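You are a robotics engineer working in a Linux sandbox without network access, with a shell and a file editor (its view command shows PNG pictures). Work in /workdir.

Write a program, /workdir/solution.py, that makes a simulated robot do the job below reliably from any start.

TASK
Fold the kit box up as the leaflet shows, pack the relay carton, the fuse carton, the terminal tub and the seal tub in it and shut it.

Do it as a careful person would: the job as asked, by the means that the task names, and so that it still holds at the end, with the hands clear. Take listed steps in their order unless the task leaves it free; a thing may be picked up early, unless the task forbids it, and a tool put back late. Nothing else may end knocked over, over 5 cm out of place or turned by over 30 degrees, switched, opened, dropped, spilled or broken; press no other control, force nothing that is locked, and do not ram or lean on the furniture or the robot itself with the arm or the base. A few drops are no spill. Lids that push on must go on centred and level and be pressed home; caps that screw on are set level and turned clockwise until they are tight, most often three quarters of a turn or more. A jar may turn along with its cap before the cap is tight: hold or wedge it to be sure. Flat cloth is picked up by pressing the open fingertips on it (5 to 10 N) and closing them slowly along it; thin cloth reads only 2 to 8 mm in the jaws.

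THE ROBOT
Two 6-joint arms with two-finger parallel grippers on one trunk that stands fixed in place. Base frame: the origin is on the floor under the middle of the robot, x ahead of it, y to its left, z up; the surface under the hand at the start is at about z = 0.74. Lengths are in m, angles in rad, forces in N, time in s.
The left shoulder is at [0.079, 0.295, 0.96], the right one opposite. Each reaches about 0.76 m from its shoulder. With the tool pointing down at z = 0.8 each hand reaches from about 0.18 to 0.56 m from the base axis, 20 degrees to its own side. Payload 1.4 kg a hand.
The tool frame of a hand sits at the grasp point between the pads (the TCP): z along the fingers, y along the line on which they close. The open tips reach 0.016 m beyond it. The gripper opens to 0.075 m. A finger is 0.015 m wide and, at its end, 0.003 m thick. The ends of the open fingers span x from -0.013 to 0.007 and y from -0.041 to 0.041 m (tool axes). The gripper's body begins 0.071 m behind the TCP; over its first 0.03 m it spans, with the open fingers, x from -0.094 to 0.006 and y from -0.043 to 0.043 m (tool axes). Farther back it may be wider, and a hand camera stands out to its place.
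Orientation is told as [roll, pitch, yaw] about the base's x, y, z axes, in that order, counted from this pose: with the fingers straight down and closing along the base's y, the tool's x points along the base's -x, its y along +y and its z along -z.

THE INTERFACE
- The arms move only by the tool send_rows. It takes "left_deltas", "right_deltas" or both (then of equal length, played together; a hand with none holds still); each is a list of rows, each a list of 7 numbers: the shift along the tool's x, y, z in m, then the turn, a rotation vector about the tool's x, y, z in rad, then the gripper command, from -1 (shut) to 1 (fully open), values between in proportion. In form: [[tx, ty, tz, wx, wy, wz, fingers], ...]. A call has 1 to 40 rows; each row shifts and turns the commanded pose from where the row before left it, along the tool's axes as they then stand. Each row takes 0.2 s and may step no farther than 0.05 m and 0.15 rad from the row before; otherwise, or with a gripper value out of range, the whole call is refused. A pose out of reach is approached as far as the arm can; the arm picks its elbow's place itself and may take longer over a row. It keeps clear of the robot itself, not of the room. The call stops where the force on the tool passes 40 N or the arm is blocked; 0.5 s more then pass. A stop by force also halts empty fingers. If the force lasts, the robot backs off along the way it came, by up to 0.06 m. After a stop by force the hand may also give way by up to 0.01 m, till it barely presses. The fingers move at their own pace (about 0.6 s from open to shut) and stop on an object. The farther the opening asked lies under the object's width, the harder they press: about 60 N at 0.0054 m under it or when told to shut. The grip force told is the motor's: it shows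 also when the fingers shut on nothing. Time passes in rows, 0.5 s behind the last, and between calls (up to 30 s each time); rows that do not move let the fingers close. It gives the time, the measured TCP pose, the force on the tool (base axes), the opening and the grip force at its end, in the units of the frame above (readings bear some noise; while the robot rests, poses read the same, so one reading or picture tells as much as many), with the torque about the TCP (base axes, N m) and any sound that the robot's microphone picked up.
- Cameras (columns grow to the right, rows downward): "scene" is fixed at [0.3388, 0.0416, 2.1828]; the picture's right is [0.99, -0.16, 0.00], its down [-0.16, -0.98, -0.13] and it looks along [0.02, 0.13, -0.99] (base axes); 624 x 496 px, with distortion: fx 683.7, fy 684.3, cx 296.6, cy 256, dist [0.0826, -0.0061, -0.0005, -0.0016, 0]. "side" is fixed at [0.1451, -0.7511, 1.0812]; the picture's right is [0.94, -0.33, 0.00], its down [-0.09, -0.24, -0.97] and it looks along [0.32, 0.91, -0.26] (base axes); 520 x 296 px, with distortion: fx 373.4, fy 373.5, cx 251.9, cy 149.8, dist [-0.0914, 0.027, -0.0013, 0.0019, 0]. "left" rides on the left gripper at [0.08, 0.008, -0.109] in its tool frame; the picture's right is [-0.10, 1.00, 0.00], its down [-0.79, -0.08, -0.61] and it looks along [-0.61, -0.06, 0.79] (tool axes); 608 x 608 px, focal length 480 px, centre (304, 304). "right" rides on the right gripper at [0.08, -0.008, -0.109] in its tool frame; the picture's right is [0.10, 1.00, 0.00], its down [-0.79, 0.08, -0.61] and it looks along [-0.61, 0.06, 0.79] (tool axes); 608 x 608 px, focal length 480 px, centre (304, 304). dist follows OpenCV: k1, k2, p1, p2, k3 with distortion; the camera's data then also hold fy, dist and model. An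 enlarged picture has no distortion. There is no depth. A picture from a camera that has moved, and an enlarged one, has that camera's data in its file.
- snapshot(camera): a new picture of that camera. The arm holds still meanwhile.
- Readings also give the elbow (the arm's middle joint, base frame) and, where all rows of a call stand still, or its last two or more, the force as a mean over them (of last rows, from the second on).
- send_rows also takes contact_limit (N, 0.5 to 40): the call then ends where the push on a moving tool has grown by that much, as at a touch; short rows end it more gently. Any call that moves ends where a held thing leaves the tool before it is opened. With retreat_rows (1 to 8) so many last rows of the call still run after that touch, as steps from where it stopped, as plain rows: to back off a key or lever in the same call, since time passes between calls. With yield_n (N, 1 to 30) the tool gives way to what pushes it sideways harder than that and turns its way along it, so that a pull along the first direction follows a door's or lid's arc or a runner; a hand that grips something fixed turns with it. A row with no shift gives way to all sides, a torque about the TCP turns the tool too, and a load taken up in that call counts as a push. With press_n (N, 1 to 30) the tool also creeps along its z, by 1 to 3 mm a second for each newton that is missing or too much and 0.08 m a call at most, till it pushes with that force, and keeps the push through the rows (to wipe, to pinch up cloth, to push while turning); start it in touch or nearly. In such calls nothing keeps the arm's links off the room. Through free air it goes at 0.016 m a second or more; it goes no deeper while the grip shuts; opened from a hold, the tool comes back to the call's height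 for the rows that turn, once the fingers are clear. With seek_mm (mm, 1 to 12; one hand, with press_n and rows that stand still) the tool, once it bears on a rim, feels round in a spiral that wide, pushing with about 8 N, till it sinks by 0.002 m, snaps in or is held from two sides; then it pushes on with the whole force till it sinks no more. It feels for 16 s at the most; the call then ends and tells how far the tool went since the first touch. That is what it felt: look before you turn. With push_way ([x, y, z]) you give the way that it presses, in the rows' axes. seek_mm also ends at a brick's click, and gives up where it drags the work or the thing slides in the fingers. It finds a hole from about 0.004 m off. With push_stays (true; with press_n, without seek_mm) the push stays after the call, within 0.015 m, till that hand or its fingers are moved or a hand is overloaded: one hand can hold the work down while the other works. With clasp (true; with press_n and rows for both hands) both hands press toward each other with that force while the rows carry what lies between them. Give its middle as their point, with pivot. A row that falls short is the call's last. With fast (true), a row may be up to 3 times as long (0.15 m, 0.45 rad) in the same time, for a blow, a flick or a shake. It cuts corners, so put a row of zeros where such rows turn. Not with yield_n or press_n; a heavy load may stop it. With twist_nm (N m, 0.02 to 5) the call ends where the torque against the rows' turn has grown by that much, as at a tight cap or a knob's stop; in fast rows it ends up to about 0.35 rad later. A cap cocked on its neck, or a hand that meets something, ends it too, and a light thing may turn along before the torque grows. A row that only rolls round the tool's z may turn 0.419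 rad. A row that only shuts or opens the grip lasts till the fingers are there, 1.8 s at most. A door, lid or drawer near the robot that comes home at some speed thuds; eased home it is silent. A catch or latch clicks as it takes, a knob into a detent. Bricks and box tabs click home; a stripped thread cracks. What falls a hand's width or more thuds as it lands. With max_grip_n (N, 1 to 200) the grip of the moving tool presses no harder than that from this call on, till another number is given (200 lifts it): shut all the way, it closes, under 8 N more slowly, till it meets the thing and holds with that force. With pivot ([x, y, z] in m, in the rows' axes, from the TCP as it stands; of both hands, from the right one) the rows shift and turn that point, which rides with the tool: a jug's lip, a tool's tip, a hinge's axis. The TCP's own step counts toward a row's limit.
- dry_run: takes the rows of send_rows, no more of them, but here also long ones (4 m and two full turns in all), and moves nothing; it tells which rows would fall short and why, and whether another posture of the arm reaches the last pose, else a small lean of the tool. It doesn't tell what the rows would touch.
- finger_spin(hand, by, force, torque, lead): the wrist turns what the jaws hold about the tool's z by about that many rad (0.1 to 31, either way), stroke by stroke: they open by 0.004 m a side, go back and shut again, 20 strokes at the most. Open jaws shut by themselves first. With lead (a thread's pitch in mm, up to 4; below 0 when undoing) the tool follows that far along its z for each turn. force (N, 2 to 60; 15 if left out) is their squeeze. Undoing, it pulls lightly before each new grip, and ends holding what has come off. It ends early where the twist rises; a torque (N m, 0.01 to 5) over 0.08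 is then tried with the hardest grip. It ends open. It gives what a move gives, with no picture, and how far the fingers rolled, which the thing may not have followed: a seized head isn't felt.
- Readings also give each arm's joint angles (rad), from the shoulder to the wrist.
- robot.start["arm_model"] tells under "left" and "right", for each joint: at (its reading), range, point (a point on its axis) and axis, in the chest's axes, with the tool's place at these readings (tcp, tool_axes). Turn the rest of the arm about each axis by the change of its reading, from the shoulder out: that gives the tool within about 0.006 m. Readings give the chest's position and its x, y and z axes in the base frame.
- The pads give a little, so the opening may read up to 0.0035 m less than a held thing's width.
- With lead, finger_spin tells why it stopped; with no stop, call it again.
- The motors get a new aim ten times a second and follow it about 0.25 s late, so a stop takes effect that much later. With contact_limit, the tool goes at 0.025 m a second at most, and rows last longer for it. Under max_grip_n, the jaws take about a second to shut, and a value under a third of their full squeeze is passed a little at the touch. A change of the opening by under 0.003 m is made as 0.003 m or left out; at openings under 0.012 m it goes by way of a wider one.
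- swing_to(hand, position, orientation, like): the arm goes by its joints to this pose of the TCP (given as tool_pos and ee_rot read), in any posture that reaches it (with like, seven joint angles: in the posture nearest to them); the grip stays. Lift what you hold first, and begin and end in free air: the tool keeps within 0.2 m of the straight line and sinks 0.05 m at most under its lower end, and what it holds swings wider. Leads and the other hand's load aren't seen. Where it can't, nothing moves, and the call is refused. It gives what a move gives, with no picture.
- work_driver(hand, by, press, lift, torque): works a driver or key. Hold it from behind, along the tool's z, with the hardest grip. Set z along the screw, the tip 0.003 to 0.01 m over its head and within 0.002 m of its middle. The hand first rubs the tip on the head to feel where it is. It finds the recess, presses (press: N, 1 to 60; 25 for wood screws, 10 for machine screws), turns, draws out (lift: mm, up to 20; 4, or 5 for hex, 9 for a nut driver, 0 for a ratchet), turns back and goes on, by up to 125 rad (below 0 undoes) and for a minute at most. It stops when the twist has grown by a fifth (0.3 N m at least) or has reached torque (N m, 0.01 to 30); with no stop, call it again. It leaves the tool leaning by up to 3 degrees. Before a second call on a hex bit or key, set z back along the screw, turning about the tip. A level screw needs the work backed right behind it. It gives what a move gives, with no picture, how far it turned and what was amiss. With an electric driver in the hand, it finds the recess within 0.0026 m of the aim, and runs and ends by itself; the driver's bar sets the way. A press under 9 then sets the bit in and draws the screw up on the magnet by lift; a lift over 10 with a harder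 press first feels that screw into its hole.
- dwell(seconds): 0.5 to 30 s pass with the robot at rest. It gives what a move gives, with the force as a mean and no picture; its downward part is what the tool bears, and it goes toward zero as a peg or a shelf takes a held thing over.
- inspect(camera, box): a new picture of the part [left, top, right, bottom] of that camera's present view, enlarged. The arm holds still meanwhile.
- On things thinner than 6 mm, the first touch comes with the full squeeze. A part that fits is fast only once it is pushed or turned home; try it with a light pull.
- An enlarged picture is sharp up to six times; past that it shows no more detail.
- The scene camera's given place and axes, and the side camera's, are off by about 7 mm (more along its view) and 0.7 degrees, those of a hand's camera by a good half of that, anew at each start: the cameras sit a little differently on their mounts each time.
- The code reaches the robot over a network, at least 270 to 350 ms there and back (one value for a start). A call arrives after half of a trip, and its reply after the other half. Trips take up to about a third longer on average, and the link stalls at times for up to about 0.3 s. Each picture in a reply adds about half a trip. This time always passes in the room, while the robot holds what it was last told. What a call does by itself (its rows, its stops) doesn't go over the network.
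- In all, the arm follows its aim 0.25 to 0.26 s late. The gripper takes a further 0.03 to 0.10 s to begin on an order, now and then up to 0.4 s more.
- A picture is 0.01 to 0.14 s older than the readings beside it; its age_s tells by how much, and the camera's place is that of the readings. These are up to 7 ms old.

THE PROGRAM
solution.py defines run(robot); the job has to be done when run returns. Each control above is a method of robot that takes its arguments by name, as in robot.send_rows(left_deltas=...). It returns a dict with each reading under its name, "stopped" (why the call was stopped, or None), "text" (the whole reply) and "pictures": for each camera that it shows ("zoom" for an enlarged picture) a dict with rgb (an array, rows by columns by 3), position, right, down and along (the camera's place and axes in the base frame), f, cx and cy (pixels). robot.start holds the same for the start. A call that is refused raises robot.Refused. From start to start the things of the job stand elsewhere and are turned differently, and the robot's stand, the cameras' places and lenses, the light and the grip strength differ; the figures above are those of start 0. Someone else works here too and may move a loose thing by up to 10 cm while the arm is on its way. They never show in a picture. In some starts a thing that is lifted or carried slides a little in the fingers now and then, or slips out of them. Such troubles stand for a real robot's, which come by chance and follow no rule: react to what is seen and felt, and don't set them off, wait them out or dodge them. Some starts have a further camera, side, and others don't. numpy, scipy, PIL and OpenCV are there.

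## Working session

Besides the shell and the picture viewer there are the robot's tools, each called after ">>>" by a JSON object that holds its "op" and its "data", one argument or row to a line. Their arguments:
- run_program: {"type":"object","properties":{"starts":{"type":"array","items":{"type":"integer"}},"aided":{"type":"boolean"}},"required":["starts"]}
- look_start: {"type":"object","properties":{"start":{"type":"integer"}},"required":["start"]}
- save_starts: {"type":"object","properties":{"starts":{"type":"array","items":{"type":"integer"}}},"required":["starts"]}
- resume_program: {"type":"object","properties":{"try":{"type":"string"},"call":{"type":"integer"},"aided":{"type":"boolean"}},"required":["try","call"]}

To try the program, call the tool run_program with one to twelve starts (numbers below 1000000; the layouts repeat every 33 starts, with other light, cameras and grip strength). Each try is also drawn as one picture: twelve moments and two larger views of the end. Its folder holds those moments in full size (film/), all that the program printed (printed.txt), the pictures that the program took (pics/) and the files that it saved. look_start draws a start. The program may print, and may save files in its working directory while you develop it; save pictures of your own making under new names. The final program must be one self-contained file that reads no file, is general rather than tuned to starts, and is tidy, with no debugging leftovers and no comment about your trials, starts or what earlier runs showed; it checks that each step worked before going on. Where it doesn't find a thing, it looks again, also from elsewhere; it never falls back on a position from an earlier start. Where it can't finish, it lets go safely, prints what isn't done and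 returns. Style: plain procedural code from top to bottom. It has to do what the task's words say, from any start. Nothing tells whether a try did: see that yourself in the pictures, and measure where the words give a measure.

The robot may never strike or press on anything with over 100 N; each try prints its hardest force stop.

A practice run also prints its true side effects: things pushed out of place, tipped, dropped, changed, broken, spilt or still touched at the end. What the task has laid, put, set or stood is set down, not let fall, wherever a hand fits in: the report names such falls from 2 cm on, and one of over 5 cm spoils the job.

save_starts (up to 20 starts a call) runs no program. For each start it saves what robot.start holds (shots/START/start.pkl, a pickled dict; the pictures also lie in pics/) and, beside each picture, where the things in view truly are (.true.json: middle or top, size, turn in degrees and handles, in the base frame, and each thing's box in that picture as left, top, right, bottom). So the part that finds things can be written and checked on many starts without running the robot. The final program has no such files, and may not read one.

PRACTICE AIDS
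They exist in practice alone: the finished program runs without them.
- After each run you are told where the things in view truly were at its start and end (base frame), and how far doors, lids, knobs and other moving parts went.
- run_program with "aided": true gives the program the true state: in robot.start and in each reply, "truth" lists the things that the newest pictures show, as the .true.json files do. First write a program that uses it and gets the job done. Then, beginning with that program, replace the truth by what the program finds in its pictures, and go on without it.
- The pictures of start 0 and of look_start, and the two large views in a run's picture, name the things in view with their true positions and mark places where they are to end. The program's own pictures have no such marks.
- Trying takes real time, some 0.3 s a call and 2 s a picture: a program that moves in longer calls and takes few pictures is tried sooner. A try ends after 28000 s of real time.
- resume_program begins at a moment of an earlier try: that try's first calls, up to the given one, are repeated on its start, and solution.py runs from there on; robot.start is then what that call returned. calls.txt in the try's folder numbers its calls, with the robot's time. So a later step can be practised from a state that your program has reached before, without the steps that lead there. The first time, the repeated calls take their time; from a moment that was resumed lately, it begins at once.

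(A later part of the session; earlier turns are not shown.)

```bash
cd /workdir; cat dev/core.py
```

```text
import collections
import re
import types
import cv2
import numpy as np
from scipy.ndimage import map_coordinates
from scipy.spatial import cKDTree
from scipy.spatial.transform import Rotation

S = types.SimpleNamespace()
HANDS = ('left', 'right')
TABLE = 0.74
MM = 0.001
DEG = np.pi / 180


class Unfinished(Exception):
    """A step could not be done."""


# ---------------------------------------------------------------- poses

def rx(a):
    c, s = np.cos(a), np.sin(a)
    return np.array([[1, 0, 0], [0, c, -s], [0, s, c]])


def ry(a):
    c, s = np.cos(a), np.sin(a)
    return np.array([[c, 0, s], [0, 1, 0], [-s, 0, c]])


def rz(a):
    c, s = np.cos(a), np.sin(a)
    return np.array([[c, -s, 0], [s, c, 0], [0, 0, 1]])


def rotmat(v):
    return cv2.Rodrigues(np.array(v, float))[0]


def rotvec(R):
    return Rotation.from_matrix(R).as_rotvec()


def frame(R=np.eye(3), p=(0, 0, 0)):
    M = np.eye(4)
    M[:3, :3], M[:3, 3] = R, p
    return M


def inv(M):
    return frame(M[:3, :3].T, -M[:3, :3].T @ M[:3, 3])


def apply(M, p):
    return np.asarray(p, float) @ M[:3, :3].T + M[:3, 3]


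def shifted(M, d):
    return frame(M[:3, :3], M[:3, 3] + d)


def between(A, B, s):
    turn = rotvec(A[:3, :3].T @ B[:3, :3])
    return frame(A[:3, :3] @ rotmat(s * turn), A[:3, 3] + s * (B[:3, 3] - A[:3, 3]))


def apart(A, B):
    return np.linalg.norm(A[:3, 3] - B[:3, 3]), np.linalg.norm(rotvec(A[:3, :3].T @ B[:3, :3]))


def unit(v):
    return v / np.maximum(np.linalg.norm(v, axis=-1, keepdims=True), 1e-12)


def wrap(a):
    return (a + np.pi) % (2 * np.pi) - np.pi


# ---------------------------------------------------------------- the arms
# Joint angles count from "upper arm upright, forearm level, tool down", alike for both arms.

DOWN = np.diag([-1.0, 1, -1])
SHOULDER = {'left': np.array([0.06, 0.3, 0.96]), 'right': np.array([0.06, -0.3, 0.96])}
Q_LOW = np.array([-2.0, -1.535, -1.535, -3.106, -1.535, -2.059])
Q_HIGH = np.array([2.0, 2.059, 1.483, -0.035, 1.535, 2.059]) + [0, 0, 0, 0, 0, 0]
UPPER, FORE = 0.264, np.hypot(0.245, 0.06)
WRIST_TO_TCP = np.array([-0.044, 0, -0.1663])
FRICTION_LAG = np.array([0.004, 0.013, 0.008, 0.005, 0.008, 0.006])
STIFFNESS = np.array([72.0, 75, 70, 8.7, 9, 9])
PLAY = 0.003
TIP = frame(p=(0.001, 0, 0.016))


def links(hand, q):
    """Tool pose, and a point and the axis of each joint."""
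    R1 = rz(q[0])
    p2 = SHOULDER[hand] + R1 @ [0.02, 0, 0]
    p3 = p2 + R1 @ ry(q[1]) @ [0, 0, UPPER]
    p4 = p3 + R1 @ ry(q[1] + q[2]) @ [0.245, 0, 0.06]
    R4 = R1 @ ry(q[1] + q[2] + q[3])
    wrist = p4 + R4 @ [0, 0, -0.074]
    R6 = R4 @ rx(-q[4]) @ rz(-q[5])
    points = np.array([SHOULDER[hand], p2, p3, p4, wrist, wrist])
    axes = np.array([R1[:, 2], R1[:, 1], R1[:, 1], R1[:, 1], -R4[:, 0], -R6[:, 2]])
    return frame(R6 @ DOWN, wrist + R6 @ WRIST_TO_TCP), points, axes


def fk(hand, q):
    return links(hand, q)[0]


def ik(hand, M):
    R6 = M[:3, :3] @ DOWN
    w = M[:3, 3] - R6 @ WRIST_TO_TCP - SHOULDER[hand]
    q1 = np.arctan2(w[1], w[0])
    L = rz(-q1) @ R6
    pitch, side, roll = np.arctan2(L[0, 2], L[2, 2]), np.arcsin(np.clip(L[1, 2], -1, 1)), -np.arctan2(L[1, 0], L[1, 1])
    x, z = np.hypot(w[0], w[1]) - 0.02 + 0.074 * np.sin(pitch), w[2] + 0.074 * np.cos(pitch)
    d = np.hypot(x, z)
    q2 = np.arctan2(x, z) - np.arccos(np.clip((UPPER ** 2 + d * d - FORE ** 2) / (2 * UPPER * d), -1, 1))
    elbow = np.arccos(np.clip((UPPER ** 2 + FORE ** 2 - d * d) / (2 * UPPER * FORE), -1, 1))
    q3 = np.pi - elbow - np.arctan2(0.245, 0.06)
    return np.array([q1, q2, q3, pitch - q2 - q3, side, roll])


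def push_torques(hand, q, force):
    """The joint torques with which the fingertips push with this force."""
    M, points, axes = links(hand, q)
    return np.cross(axes, apply(M, TIP[:3, 3]) - points) @ force


def weight_torques(hand, q):
    M, points, axes = links(hand, q)
    centres = np.array([(points[1] + points[2]) / 2, (points[2] + points[3]) / 2, points[3], points[4],
                        apply(M, [-0.044, 0, -0.1])])
    loads = 9.8 * np.array([1.5, 1.0, 0.45, 0.35, 0.8])
    moments = [loads[max(j - 1, 0):] @ (centres[max(j - 1, 0):] - points[j]) for j in range(6)]
    return np.array([m[0] * a[1] - m[1] * a[0] for m, a in zip(moments, axes)])


# ---------------------------------------------------------------- the blank (mm; +y points to the lid)

def mirrored(outline):
    return [(-x, y) for x, y in outline[::-1]]


def both_halves(outline):
    return outline + mirrored(outline)


CARD = 0.003
SIDE = [(86.5, -63.2), (129.3, -63.2), (129.3, 63.2), (86.5, 63.2)]
FRONT_EAR = [(89.3, -63.2), (89.3, -118), (117.3, -118), (127.2, -98.4), (127.2, -63.2)]
BACK_EAR = [(89.3, 63.2), (127.2, 63.2), (127.2, 93.8), (117.3, 113.4), (89.3, 113.4)]
WING = [(82.2, 116), (88.5, 117.3), (95.5, 121.8), (103, 129.7), (110, 141), (116.6, 154.2), (116.6, 212.5), (82.2, 226)]
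SLOT = [(29.2, -61.3), (29.2, -56.8), (65.6, -56.8), (65.6, -61.3)]
PANELS = {  # parent, a point of the crease, its axis, outline
    'base': ('base', (0, 0), (0, 0), both_halves([(86.5, -66.5), (86.5, 66.5)])),
    'rside': ('base', (86.5, 0), (0, -1), SIDE),
    'lside': ('base', (-86.5, 0), (0, 1), mirrored(SIDE)),
    'rfe': ('rside', (0, -63.2), (-1, 0), FRONT_EAR),
    'lfe': ('lside', (0, -63.2), (-1, 0), mirrored(FRONT_EAR)),
    'rbe': ('rside', (0, 63.2), (1, 0), BACK_EAR),
    'lbe': ('lside', (0, 63.2), (1, 0), mirrored(BACK_EAR)),
    'front': ('base', (0, -66.5), (-1, 0), both_halves([(87.6, -109.5), (87.6, -71), (86.3, -66.5)])),
    'top': ('front', (0, -109.5), (-1, 0), both_halves([(83.4, -116.4), (83.4, -109.5)])),
    'inner': ('top', (0, -116.4), (-1, 0), both_halves([(29.9, -156.2), (31.8, -159.2), (62.8, -159.2),
                                                        (64.9, -156.2), (80.5, -156.2), (83.4, -116.4)])),
    'back': ('base', (0, 66.5), (1, 0), both_halves([(86.2, 66.5), (86.2, 109.8)])),
    'lid': ('back', (0, 109.8), (1, 0), both_halves([(82.2, 109.8), (82.2, 232.7)])),
    'rwing': ('lid', (82.2, 0), (0, -1), WING),
    'lwing': ('lid', (-82.2, 0), (0, 1), mirrored(WING)),
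    'flap': ('lid', (0, 232.7), (1, 0), both_halves([(77, 232.7), (65.5, 267.3)])),
}
NAMES = list(PANELS)
PARENT = [NAMES.index(p[0]) for p in PANELS.values()]
CREASE_AT = np.array([(*p[1], 0) for p in PANELS.values()]) * MM
CREASE_AXIS = np.array([(*p[2], 0) for p in PANELS.values()], float)
OUTLINES = [np.array(p[3]) * MM for p in PANELS.values()]
SLOTS = [np.array(SLOT) * MM, np.array(mirrored(SLOT)) * MM]
CARRIED_BY = np.zeros((len(NAMES), len(NAMES)))
for _i in range(1, len(NAMES)):
    CARRIED_BY[_i] = CARRIED_BY[PARENT[_i]]
    CARRIED_BY[_i, _i] = 1


def panel_frames(B, angles):
    """For each panel, the map from the flat blank to the room."""
    F = [B]
    for i in range(1, len(NAMES)):
        R = rotmat(CREASE_AXIS[i] * angles[i - 1])
        F.append(F[PARENT[i]] @ frame(R, CREASE_AT[i] - R @ CREASE_AT[i]))
    return np.array(F)


def rim_points(step):
    panel, point, normal = [], [], []
    for i, outline in list(enumerate(OUTLINES)) + [(0, slot) for slot in SLOTS]:
        for a, b in zip(outline, np.roll(outline, -1, 0)):
            n = max(1, int(np.linalg.norm(b - a) / step))
            along = unit(b - a)
            for s in (np.arange(n) + 0.5) / n:
                panel.append(i)
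                point.append([*(a + s * (b - a)), 0])
                normal.append([along[1], -along[0], 0])
    return np.array(panel), np.array(point), np.array(normal)


RIM_PANEL, RIM_POINT, RIM_NORMAL = rim_points(0.002)


def within(outline, xy):
    a, b = outline[None], np.roll(outline, -1, 0)[None]
    x, y = xy[:, :1], xy[:, 1:2]
    crossing = a[..., 0] + (b[..., 0] - a[..., 0]) * (y - a[..., 1]) / (b[..., 1] - a[..., 1] + 1e-15)
    return (((a[..., 1] > y) != (b[..., 1] > y)) & (x < crossing)).sum(1) % 2 == 1


def first_hit(F, eye, X):
    """Share of the way from the eye to each point at which card is met (inf: none)."""
    best = np.full(len(X), np.inf)
    for i, outline in enumerate(OUTLINES):
        o, d = apply(inv(F[i]), eye), (X - eye) @ F[i, :3, :3]
        low, high = outline.min(0), outline.max(0)
        for z in (-CARD / 2, 0, CARD / 2):
            s = (z - o[2]) / (d[:, 2] + 1e-12)
            xy = o[:2] + s[:, None] * d[:, :2]
            k = np.nonzero((s > 0) & (s < best) & (xy > low).all(1) & (xy < high).all(1))[0]
            k = k[within(outline, xy[k])]
            if i == 0:
                k = k[~(within(SLOTS[0], xy[k]) | within(SLOTS[1], xy[k]))]
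            best[k] = s[k]
    return best


# ---------------------------------------------------------------- what is estimated
# One Gaussian holds the box's pose, its fold angles, the scene camera's error and the arms' errors.

BOX, FOLDS, SCENE = slice(0, 6), slice(6, 20), slice(20, 26)
ARM = {'left': slice(26, 59), 'right': slice(59, 92)}
MOUNT, OFFSET, SAG, SLACK, LENS, WANDER = (slice(0, 6), slice(6, 12), slice(12, 15), slice(15, 21), slice(21, 27),
                                           slice(27, 33))
WANDER_SIGMA = 0.002


def start_estimate():
    mean, sigma = np.zeros(33), np.zeros(33)
    sigma[MOUNT] = [0.02, 0.02, 0.01, 0.01, 0.01, 0.005]
    sigma[OFFSET] = [0.02, 0.02, 0.02, 0.07, 0.04, 0.06]
    mean[SAG], sigma[SAG] = [0, 0.004, 0.008], [0.002, 0.003, 0.006]
    mean[SLACK], sigma[SLACK] = [0.003, 0.001, 0.001, 0.001, 0.002, 0.0015], 0.0012
    sigma[LENS] = [0.003] * 3 + [0.006] * 3
    sigma[WANDER] = WANDER_SIGMA
    S.x = np.r_[0.4, 0, TABLE + CARD / 2, np.zeros(23), mean, mean]
    S.P = np.diag(np.r_[1, 1, 1e-4, 1e-3, 1e-3, 1, [0.003] * 14, [0.006] * 3 + [0.01] * 3, sigma, sigma] ** 2)


def box_pose(x=None):
    x = S.x if x is None else x
    return frame(rotmat([x[3], x[4], 0]) @ rz(x[5]), x[:3])


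def fold(name):
    return S.x[5 + NAMES.index(name)] / DEG


def expect(name, degrees, doubt):
    """Forget what is known of a fold, and expect it about here."""
    i = 5 + NAMES.index(name)
    S.P[i, :] = S.P[:, i] = 0
    S.x[i], S.P[i, i] = degrees * DEG, (doubt * DEG) ** 2


def box_may_have_moved(shift, turn):
    for i, doubt in ((0, shift), (1, shift), (5, turn)):
        S.P[i, i] += doubt ** 2


def joint_errors(e, hand, q, slack):
    sag = np.r_[0, e[SAG], 0, 0] * weight_torques(hand, q)
    return e[OFFSET] + e[WANDER] + sag - e[SLACK] * slack


def mount(e):
    return frame(rotmat(e[MOUNT][3:]), e[MOUNT][:3])


def tool(hand, x=None):
    """Where the tool truly is."""
    e, q = (S.x if x is None else x)[ARM[hand]], S.q[hand]
    return mount(e) @ fk(hand, q + joint_errors(e, hand, q, S.slack[hand]))


def tip(hand):
    """The tool's frame, moved to the middle between the fingertips."""
    return tool(hand) @ TIP


def joints_for(hand, M, slack=np.zeros(6)):
    """The joint readings that truly put the fingertips at M."""
    e = S.x[ARM[hand]]
    true = ik(hand, inv(mount(e)) @ M @ inv(TIP))
    return true - joint_errors(e, hand, true - e[OFFSET], slack)


def camera_pose(camera, picture, x):
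    u, _, v = np.linalg.svd(np.stack([picture['right'], picture['down'], picture['along']], 1))
    told = frame(u @ v, picture['position'])
    if camera == 'scene':
        return told @ frame(rotmat(x[SCENE][3:]), x[SCENE][:3])
    lens = x[ARM[camera]][LENS]
    return tool(camera, x) @ CAMERA_ON_TOOL[camera] @ frame(rotmat(lens[3:]), lens[:3])


def camera_on_tool(side):
    along = unit(np.array([-0.6092, -0.0596 * side, 0.7908]))
    right = unit(np.cross([0, 0, 1], along)) * -1
    return frame(np.stack([right, np.cross(along, right), along], 1), [0.0801, 0.0078 * side, -0.1092])


CAMERA_ON_TOOL = {'left': camera_on_tool(1), 'right': camera_on_tool(-1)}


def camera_jacobian(camera, picture, x):
    C, J = camera_pose(camera, picture, x), np.zeros((6, len(x)))
    block = SCENE if camera == 'scene' else ARM[camera]
    for i in range(block.start, block.stop):
        moved = x.copy()
        moved[i] += 1e-5
        D = camera_pose(camera, picture, moved)
        W = D[:3, :3] @ C[:3, :3].T
        J[:, i] = np.r_[D[:3, 3] - C[:3, 3], W[2, 1], W[0, 2], W[1, 0]] / 1e-5
    return J


def project(picture, C, X):
    c = (X - C[:3, 3]) @ C[:3, :3]
    z = np.maximum(c[..., 2], 1e-3)
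    x, y = c[..., 0] / z, c[..., 1] / z
    if 'dist' in picture:
        k1, k2, p1, p2, k3 = picture['dist']
        r = np.minimum(x * x + y * y, 1.5)
        g = 1 + r * (k1 + r * (k2 + r * k3))
        x, y = x * g + 2 * p1 * x * y + p2 * (r + 2 * x * x), y * g + p1 * (r + 2 * y * y) + 2 * p2 * x * y
    return np.stack([picture['cx'] + picture['f'] * x, picture['cy'] + picture.get('fy', picture['f']) * y], -1) - 0.5


def fuse(H, residual):
    """Kalman update with residuals that are scaled to unit noise."""
    gain = S.P @ H.T @ np.linalg.inv(H @ S.P @ H.T + np.eye(len(H)))
    S.x = S.x + gain @ residual
    S.P = S.P - gain @ H @ S.P
    S.P = (S.P + S.P.T) / 2


# ---------------------------------------------------------------- pictures

def hues(camera, picture):
    """Smoothed picture, its log red/green and blue/green with the colour cast taken out, and its brightness."""
    image = cv2.GaussianBlur(picture['rgb'].astype(np.float32), (0, 0), 0.8)
    red, blue = (np.log((image[..., k] + 4) / (image[..., 1] + 4)) for k in (0, 2))
    bench = (red < -0.13) & (red > -0.42) & (abs(blue + 0.17) < 0.2) & (image[..., 1] > 55)
    if bench.mean() > 0.08:
        S.cast[camera] = np.median(red[bench]) + 0.25, np.median(blue[bench]) + 0.18, np.median(image[..., 1][bench])
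    cast = S.cast.get(camera, (0, 0, 100))
    return image, red - cast[0], blue - cast[1], image[..., 1] / cast[2]


def gripper_parts(width):
    """The gripper as convex lumps of points in the tool's frame."""
    def lump(xs, ys, zs):
        return np.array([(x, y, z) for x in xs for y in ys for z in zs], float)
    parts = [lump((-101, 7), (-44, 44), (-66, -92)), lump((-76, -12), (-32, 32), (-92, -200)),
             lump((-15, 100), (-22, 22), (-112, -140))]
    cuts = [(16, -5, 2.2), (-12, -30, 7), (-30, -46, 13), (-44, -62, 19), (-57, -96, 27), (-68, -98, 33)]
    for side in (-1, 1):
        inner = side * width / MM / 2
        for pair in zip(cuts, cuts[1:]):
            parts.append(np.vstack([lump((x, 7), (inner, inner + side * thick), (z,)) for z, x, thick in pair]))
    return [part * MM for part in parts]


def hands_mask(camera, picture, C):
    mask = np.zeros(picture['rgb'].shape[:2], np.uint8)
    for hand in HANDS:
        parts = gripper_parts(S.now[hand + '_gripper_width'])
        for part in parts[:1] + parts[3:] if hand == camera else parts:
            X = apply(tool(hand), part)
            depth = (X - C[:3, 3]) @ C[:3, 2]
            if depth.min() > 0.01:
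                hull = cv2.convexHull(project(picture, C, X).round().astype(np.int32))
                cv2.fillConvexPoly(mask, hull, 1)
                cv2.polylines(mask, [hull], True, 1, int(2 + 0.004 * picture['f'] / depth.mean()))
< truncated lines 396-422 >
...] & (u > 4).all(1) & (u < np.array(red.shape[::-1]) - 5).all(1))
    u, n = u[keep][::2], n[keep][::2]
    steps = np.arange(-3, 3.1, 0.5)
    profile = sample(image[..., 0] - image[..., 1] * np.exp(S.cast.get(camera, (0,))[0] - 0.25),
                     u[:, None] + steps[None, :, None] * n[:, None])
    share = ((profile - profile[:, -1:]) / np.maximum(profile[:, :1] - profile[:, -1:], 1)).clip(0, 1)
    return u + (0.5 * share.sum(1) - 3.25)[:, None] * n, n


def outline_in_view(picture, C, F):
    """The box's silhouette: points in the room, their panels, their pixels and their normals in the picture."""
    eye, R = C[:3, 3], F[RIM_PANEL, :3, :3]
    X = np.einsum('nij,nj->ni', R, RIM_POINT) + F[RIM_PANEL, :3, 3]
    N, Z = np.einsum('nij,nj->ni', R, RIM_NORMAL), R[:, :, 2]
    view = eye - X
    X = X - Z * (CARD / 2 * np.sign((view * Z).sum(1) * (view * N).sum(1)))[:, None]
    along = np.cross(Z, N)
    out = unit(np.cross(along, view))
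    out *= np.sign((out * N).sum(1))[:, None]
    u = project(picture, C, X)
    size = np.array(picture['rgb'].shape[1::-1])
    k = np.nonzero((u > -80).all(1) & (u < size + 80).all(1) & (-view @ C[:3, 2] > 0.03))[0]
    k = k[np.isinf(first_hit(F, eye, X[k] + 0.0005 * out[k]))]
    n = unit(project(picture, C, X[k] + MM * along[k]) - u[k])[:, ::-1] * [1, -1]
    n *= np.sign(((project(picture, C, X[k] + MM * out[k]) - u[k]) * n).sum(1))[:, None]
    return X[k], RIM_PANEL[k], u[k], n


def edge_rows(picture, C, F, X, panel, n, J_camera):
    """How far each edge point moves along its normal with each estimated figure."""
    g = np.stack([((project(picture, C, X + 1e-5 * e) - project(picture, C, X)) * n).sum(1) / 1e-5 for e in np.eye(3)], 1)
    H = -np.c_[g, np.cross(X - C[:3, 3], g)] @ J_camera
    H[:, BOX] = np.c_[g, np.cross(X - F[0, :3, 3], g)]
    for i in range(1, len(NAMES)):
        arm = X - apply(F[i], CREASE_AT[i])
        H[:, 5 + i] = CARRIED_BY[panel, i] * (np.cross(arm, g) @ (F[i, :3, :3] @ CREASE_AXIS[i]))
    return H


def match_view(camera, picture, edges, x, reaches):
    """Pull the estimate onto the edges of one picture. Gives it, its covariance and the share of edges explained."""
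    points, normals = edges
    prior = np.linalg.inv(S.P + 1e-14 * np.eye(len(x)))
    J_camera = camera_jacobian(camera, picture, x)
    info, good = prior, np.zeros(len(points))
    for reach in reaches:
        C, F = camera_pose(camera, picture, x), panel_frames(box_pose(x), x[FOLDS])
        X, panel, u, n = outline_in_view(picture, C, F)
        if len(X) < 5 or len(points) < 5:
            return x, S.P, 0.0
        pixel = picture['f'] * MM / ((X - C[:3, 3]) @ C[:3, 2])
        bend = 2 * max(reach, 3) * np.median(pixel)
        far, k = cKDTree(np.c_[u, bend * n]).query(np.c_[points, bend * normals])
        miss = ((points - u[k]) * n[k]).sum(1)
        scale = np.maximum(reach * pixel[k], 1.0)
        near = far < 2.5 * scale + 1.5 * pixel[k] + 0.2 * bend
        H = edge_rows(picture, C, F, X, panel, n, J_camera)[k]
        noise = (0.4 ** 2 + (0.25 * pixel[k]) ** 2 + (0.15 * scale) ** 2) * (4 + 4 * pixel[k])
        step = np.zeros(len(x))
        for _ in range(3):
            good = near / (1 + ((miss - H @ step) / scale) ** 2) ** 2
            info = prior + (H.T * (good / noise)) @ H
            step = np.linalg.solve(info, (H.T * (good / noise)) @ miss + prior @ (S.x - x))
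        x = x + step
    P = np.linalg.inv(info)
    return x, (P + P.T) / 2, good.mean()


def absorb(camera, picture, reach=6.0, tries=1, least=0.45):
    """Update the estimate from a picture; reach is how far (mm) its edges may lie from where they are expected."""
    edges = card_edges(camera, picture, camera_pose(camera, picture, S.x))
    reaches = list(np.geomspace(reach, 1.0, max(3, int(3.5 * np.log(reach))))) + [0.8, 0.8]
    best = None
    for k in range(tries):
        guess = S.x if k == 0 else S.rng.multivariate_normal(S.x, S.P, check_valid='ignore')
        result = match_view(camera, picture, edges, guess, reaches)
        best = result if best is None or result[2] > best[2] else best
        if best[2] > 0.75:
            break
    S.last_fit = best[2], len(edges[0])
    if best[2] < least:
        return False
    S.x, S.P = best[:2]
    return True


def take(camera):
    reply = S.robot.snapshot(camera=camera)
    note(reply)
    return reply['pictures'][camera]


def take_close(centre, radius):
    """An enlarged picture from the scene camera of the place about a point."""
    whole = S.scene
    C = camera_pose('scene', whole, S.x)
    u = project(whole, C, np.asarray(centre, float))
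    half = radius * whole['f'] / np.linalg.norm(centre - C[:3, 3])
    size = np.array(whole['rgb'].shape[1::-1])
    half = np.minimum(half * size / size.min(), size / 2)
    u = np.clip(u, half, size - half)
    reply = S.robot.inspect(camera='scene', box=[int(v) for v in np.r_[u - half, u + half]])
    note(reply)
    return reply['pictures']['zoom']


def look(camera, reach=6.0, tries=1):
    picture = take_close(apply(box_pose(), [0, 0.05, 0]), 0.23) if camera == 'scene' else take(camera)
    return absorb(camera, picture, reach, tries)


def plan_view(camera, picture, z, centre, radius, step):
    """Pixels of a level square at height z; rows run along y and columns along x."""
    ticks = np.arange(-radius, radius, step)
    X = np.stack([*np.meshgrid(centre[0] + ticks, centre[1] + ticks), np.full((len(ticks),) * 2, z)], -1)
    return project(picture, camera_pose(camera, picture, S.x), X).astype(np.float32), X


def search_blank(picture):
    """Find the flat blank anywhere on the bench. Gives how well it fits, from 0 to 1."""
    step, half = 0.003, 95
    _, red, blue, light = hues('scene', picture)
    vote = card_mask(red, blue, light) * 1.0 - ((red < -0.12) & (light > 0.4))
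    u, X = plan_view('scene', picture, TABLE, (0.42, 0), 0.66, step)
    votes = cv2.remap(vote.astype(np.float32), u, None, cv2.INTER_LINEAR)
    best = (-np.inf,)
    for yaw in np.arange(-180, 180, 3) * DEG:
        shape = np.zeros((2 * half + 1,) * 2, np.float32)
        for outline in OUTLINES:
            cv2.fillPoly(shape, [(outline @ rz(yaw)[:2, :2].T / step + half).round().astype(np.int32)], 1)
        shape = 2 * shape - cv2.dilate(shape, np.ones((11, 11)))
        _, score, _, at = cv2.minMaxLoc(cv2.matchTemplate(votes, shape / abs(shape).sum(), cv2.TM_CCORR))
        best = max(best, (score, yaw, *X[at[1] + half, at[0] + half, :2]))
    for i, value, doubt in ((0, best[2], 0.02), (1, best[3], 0.02), (5, best[1], 0.1)):
        S.P[i, :] = S.P[:, i] = 0
        S.x[i], S.P[i, i] = value, doubt ** 2
    return best[0]


def absorb_fingertips(hand, picture):
    """Tie the hand camera to the open fingertips that it sees."""
    image = cv2.GaussianBlur(picture['rgb'].astype(np.float32).max(2), (0, 0), 0.8)
    rows, residual = [], []
    for side in (-1, 1):
        corner = np.array([0.0063, side * (S.now[hand + '_gripper_width'] / 2 + 0.0011), 0.0154])

        def pixel(lens):
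            return project(picture, CAMERA_ON_TOOL[hand] @ frame(rotmat(lens[3:]), lens[:3]), corner)
        lens = S.x[ARM[hand]][LENS]
        left, top = (pixel(np.zeros(6)) - [60, 55]).astype(int)
        window = image[top:top + 130, left:left + 120]
        level = (np.percentile(window, 8) + np.percentile(window, 70)) / 2
        dark = cv2.morphologyEx((window < level).astype(np.uint8), cv2.MORPH_OPEN, np.ones((3, 3)))
        _, labels, stats, _ = cv2.connectedComponentsWithStats(dark)
        ys, xs = np.nonzero(labels == 1 + stats[1:, cv2.CC_STAT_AREA].argmax())
        if not 5 < ys.min() < 110 or not 15 < (ys == ys.min() + 20).sum() < 40:
            return False
        seen = np.array([left + xs[ys < ys.min() + 4].mean(), top + ys.min()])
        H = np.zeros((2, len(S.x)))
        H[:, ARM[hand]][:, LENS] = np.stack([(pixel(lens + 1e-5 * e) - pixel(lens)) / 1e-5 for e in np.eye(6)], 1)
        rows.append(H / 0.6)
        residual.append((seen - pixel(lens)) / 0.6)
    H, residual = np.vstack(rows), np.concatenate(residual)
    if residual @ np.linalg.solve(H @ S.P @ H.T + np.eye(4), residual) > 25:
        return False
    fuse(H, residual)
    return True


# ---------------------------------------------------------------- moving

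def told_pose(reply, hand):
    return frame(Rotation.from_euler('xyz', reply[hand + '_ee_rot']).as_matrix() @ DOWN, reply[hand + '_tool_pos'])


def note(reply):
    """Take over the readings of a reply."""
    if 'left_tool_pos' not in reply:
        return
    S.now = reply
    for hand in HANDS:
        q = ik(hand, told_pose(reply, hand))
        moved = q - S.q[hand]
        S.q[hand] = q
        S.slack[hand] = np.clip(S.slack[hand] + moved / PLAY, -1, 1)
        keep = np.exp(-abs(moved).sum() / 0.5)
        i = np.arange(len(S.x))[ARM[hand]][WANDER]
        S.x[i] *= keep
        S.P[i, :] *= keep
        S.P[:, i] *= keep
        S.P[i, i] += (1 - keep ** 2) * WANDER_SIGMA ** 2


def begin(robot):
    S.robot, S.now, S.scene = robot, robot.start, robot.start['pictures']['scene']
    S.rng, S.cast = np.random.default_rng(0), {}
    S.aim = {hand: told_pose(robot.start, hand) for hand in HANDS}
    S.q = {hand: ik(hand, S.aim[hand]) for hand in HANDS}
    S.slack = {hand: np.zeros(6) for hand in HANDS}
    S.goal, S.width = {}, {hand: 75 for hand in HANDS}
    start_estimate()


def play(aims, rest=0, **options):
    """Send each hand through its list of (commanded tool pose, opening). Gives why it was stopped, if it was."""
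    tracks = {hand: [] for hand in aims}
    count = max(len(steps) for steps in aims.values())
    steps = {hand: [(S.aim[hand], 0)] + aims[hand] + aims[hand][-1:] * (count - len(aims[hand])) for hand in aims}
    for k in range(count):
        gaps = [apart(steps[hand][k][0], steps[hand][k + 1][0]) for hand in aims]
        n = int(max(max(d / 0.048, a / 0.14) for d, a in gaps)) + 1
        for hand in aims:
            (A, _), (B, width) = steps[hand][k:k + 2]
            tracks[hand] += [(between(A, B, (i + 1) / n), width) for i in range(n)]
    tracks = {hand: track + track[-1:] * rest for hand, track in tracks.items()}
    for first in range(0, len(next(iter(tracks.values()))), 40):
        rows = {}
        for hand, track in tracks.items():
            rows[hand + '_deltas'] = []
            for M, width in track[first:first + 40]:
                D = inv(S.aim[hand]) @ M
                rows[hand + '_deltas'].append([float(v) for v in (*D[:3, 3], *rotvec(D[:3, :3]), width / 37.5 - 1)])
                S.aim[hand], S.width[hand] = M, width
        reply = S.robot.send_rows(**rows, **options)
        note(reply)
        for hand, track in tracks.items():
            lag = ik(hand, S.aim[hand]) - S.q[hand]
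            way = np.array([ik(hand, M) for M, _ in track[first:first + 40]])
            S.slack[hand] = np.where(np.ptp(way, axis=0) > 0.03, np.clip(lag / FRICTION_LAG * 2, -1, 1), S.slack[hand])
        stopped = reply['stopped'] or ''
        left_over = {hand: [(S.aim[hand], S.width[hand])] for hand in HANDS}
        for hand in HANDS:
            if stopped or hand + ' hand out of reach' in reply['text']:
                S.aim[hand] = told_pose(reply, hand)
        if 'left the tool' in stopped:
            row = first + int(re.search(r'row (\d+)', stopped).group(1))
            left_over.update({hand: track[row - 1:] for hand, track in tracks.items()})
            return play(left_over, **options)
        if stopped or 'out of reach' in reply['text']:
            return stopped or 'out of reach'
    return None


Step = collections.namedtuple('Step', 'pose width force', defaults=[np.zeros(3)])


def present(hand):
    return S.goal.get(hand, Step(tip(hand), S.width[hand]))


def follow(paths, speed=0.15, turn=0.6, rest=1, **options):
    """Lead the fingertips along straight lines through the given steps, making up for the joints' friction and give."""
    count = max(len(path) for path in paths.values())
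    corners = {hand: [present(hand)] + path + path[-1:] * (count - len(path)) for hand, path in paths.items()}
    dense = {hand: [] for hand in paths}
    for k in range(count):
        seconds = 0
        for A, B in (c[k:k + 2] for c in corners.values()):
            far, angle = apart(A.pose, B.pose)
            seconds = max(seconds, far / speed, angle / turn, np.linalg.norm(B.force - A.force) / 20,
                          abs(B.width - A.width) / 100)
        n = int(seconds / 0.2) + 1
        for hand, c in corners.items():
            A, B = c[k:k + 2]
            dense[hand] += [Step(between(A.pose, B.pose, s), A.width + s * (B.width - A.width), A.force + s * (B.force - A.force))
                            for s in np.arange(1, n + 1) / n]
    aims = {}
    for hand, path in dense.items():
        before, lead, aims[hand] = joints_for(hand, corners[hand][0].pose), S.slack[hand].copy(), []
        for step in path:
            q = joints_for(hand, step.pose)
            lead = np.clip(lead + (q - before) / 0.002, -1, 1)
            give = push_torques(hand, q, step.force) / STIFFNESS
            aims[hand].append((fk(hand, q + give + lead * (FRICTION_LAG + S.x[ARM[hand]][SLACK])), np.clip(step.width, 0, 75)))
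            before = q
        S.goal[hand] = path[-1]
    stopped = play(aims, rest, **options)
    if stopped:
        for hand in paths:
            del S.goal[hand]
    return stopped


def settle(hands, tolerance=0.0008, rounds=5):
    """Nudge the joints until the fingertips rest at their goals. Gives the largest distance left."""
    for k in range(rounds + 1):
        misses = {hand: apart(tip(hand), present(hand).pose)[0] for hand in hands}
        aims = {}
        for hand in hands:
            if misses[hand] > tolerance:
                need = joints_for(hand, present(hand).pose, S.slack[hand]) - S.q[hand]
                lag = ik(hand, S.aim[hand]) - S.q[hand]
                way = np.sign(need)
                unstick = np.clip(0.8 * FRICTION_LAG - way * lag, 0, 1.6 * FRICTION_LAG) + (1 - way * S.slack[hand]) * S.x[ARM[hand]][SLACK]
                aims[hand] = [(fk(hand, S.q[hand] + lag + need + way * unstick * (abs(need) > 0.0015)), S.width[hand])]
        if not aims or k == rounds:
            return max(misses.values())
        play(aims, 1)


def set_grip(hand, width, **options):
    S.goal[hand] = present(hand)._replace(width=width)
    return play({hand: [(S.aim[hand], width)]}, **options)


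def attitude(camera, lean_to=0.0, lean=0.0):
    """Fingers down with the hand camera towards one bearing, then the hand leant towards another (degrees)."""
    axis = np.array([-np.sin(lean_to * DEG), np.cos(lean_to * DEG), 0])
    return rotmat(axis * lean * DEG) @ rz((camera - 180) * DEG) @ DOWN


def at(x, y, z, R):
    """A fingertip pose over the box: mm in the box's axes, z above the bench."""
    return frame(rz(S.x[5]), [S.x[0], S.x[1], TABLE]) @ frame(R, np.array([x, y, z]) * MM)
```

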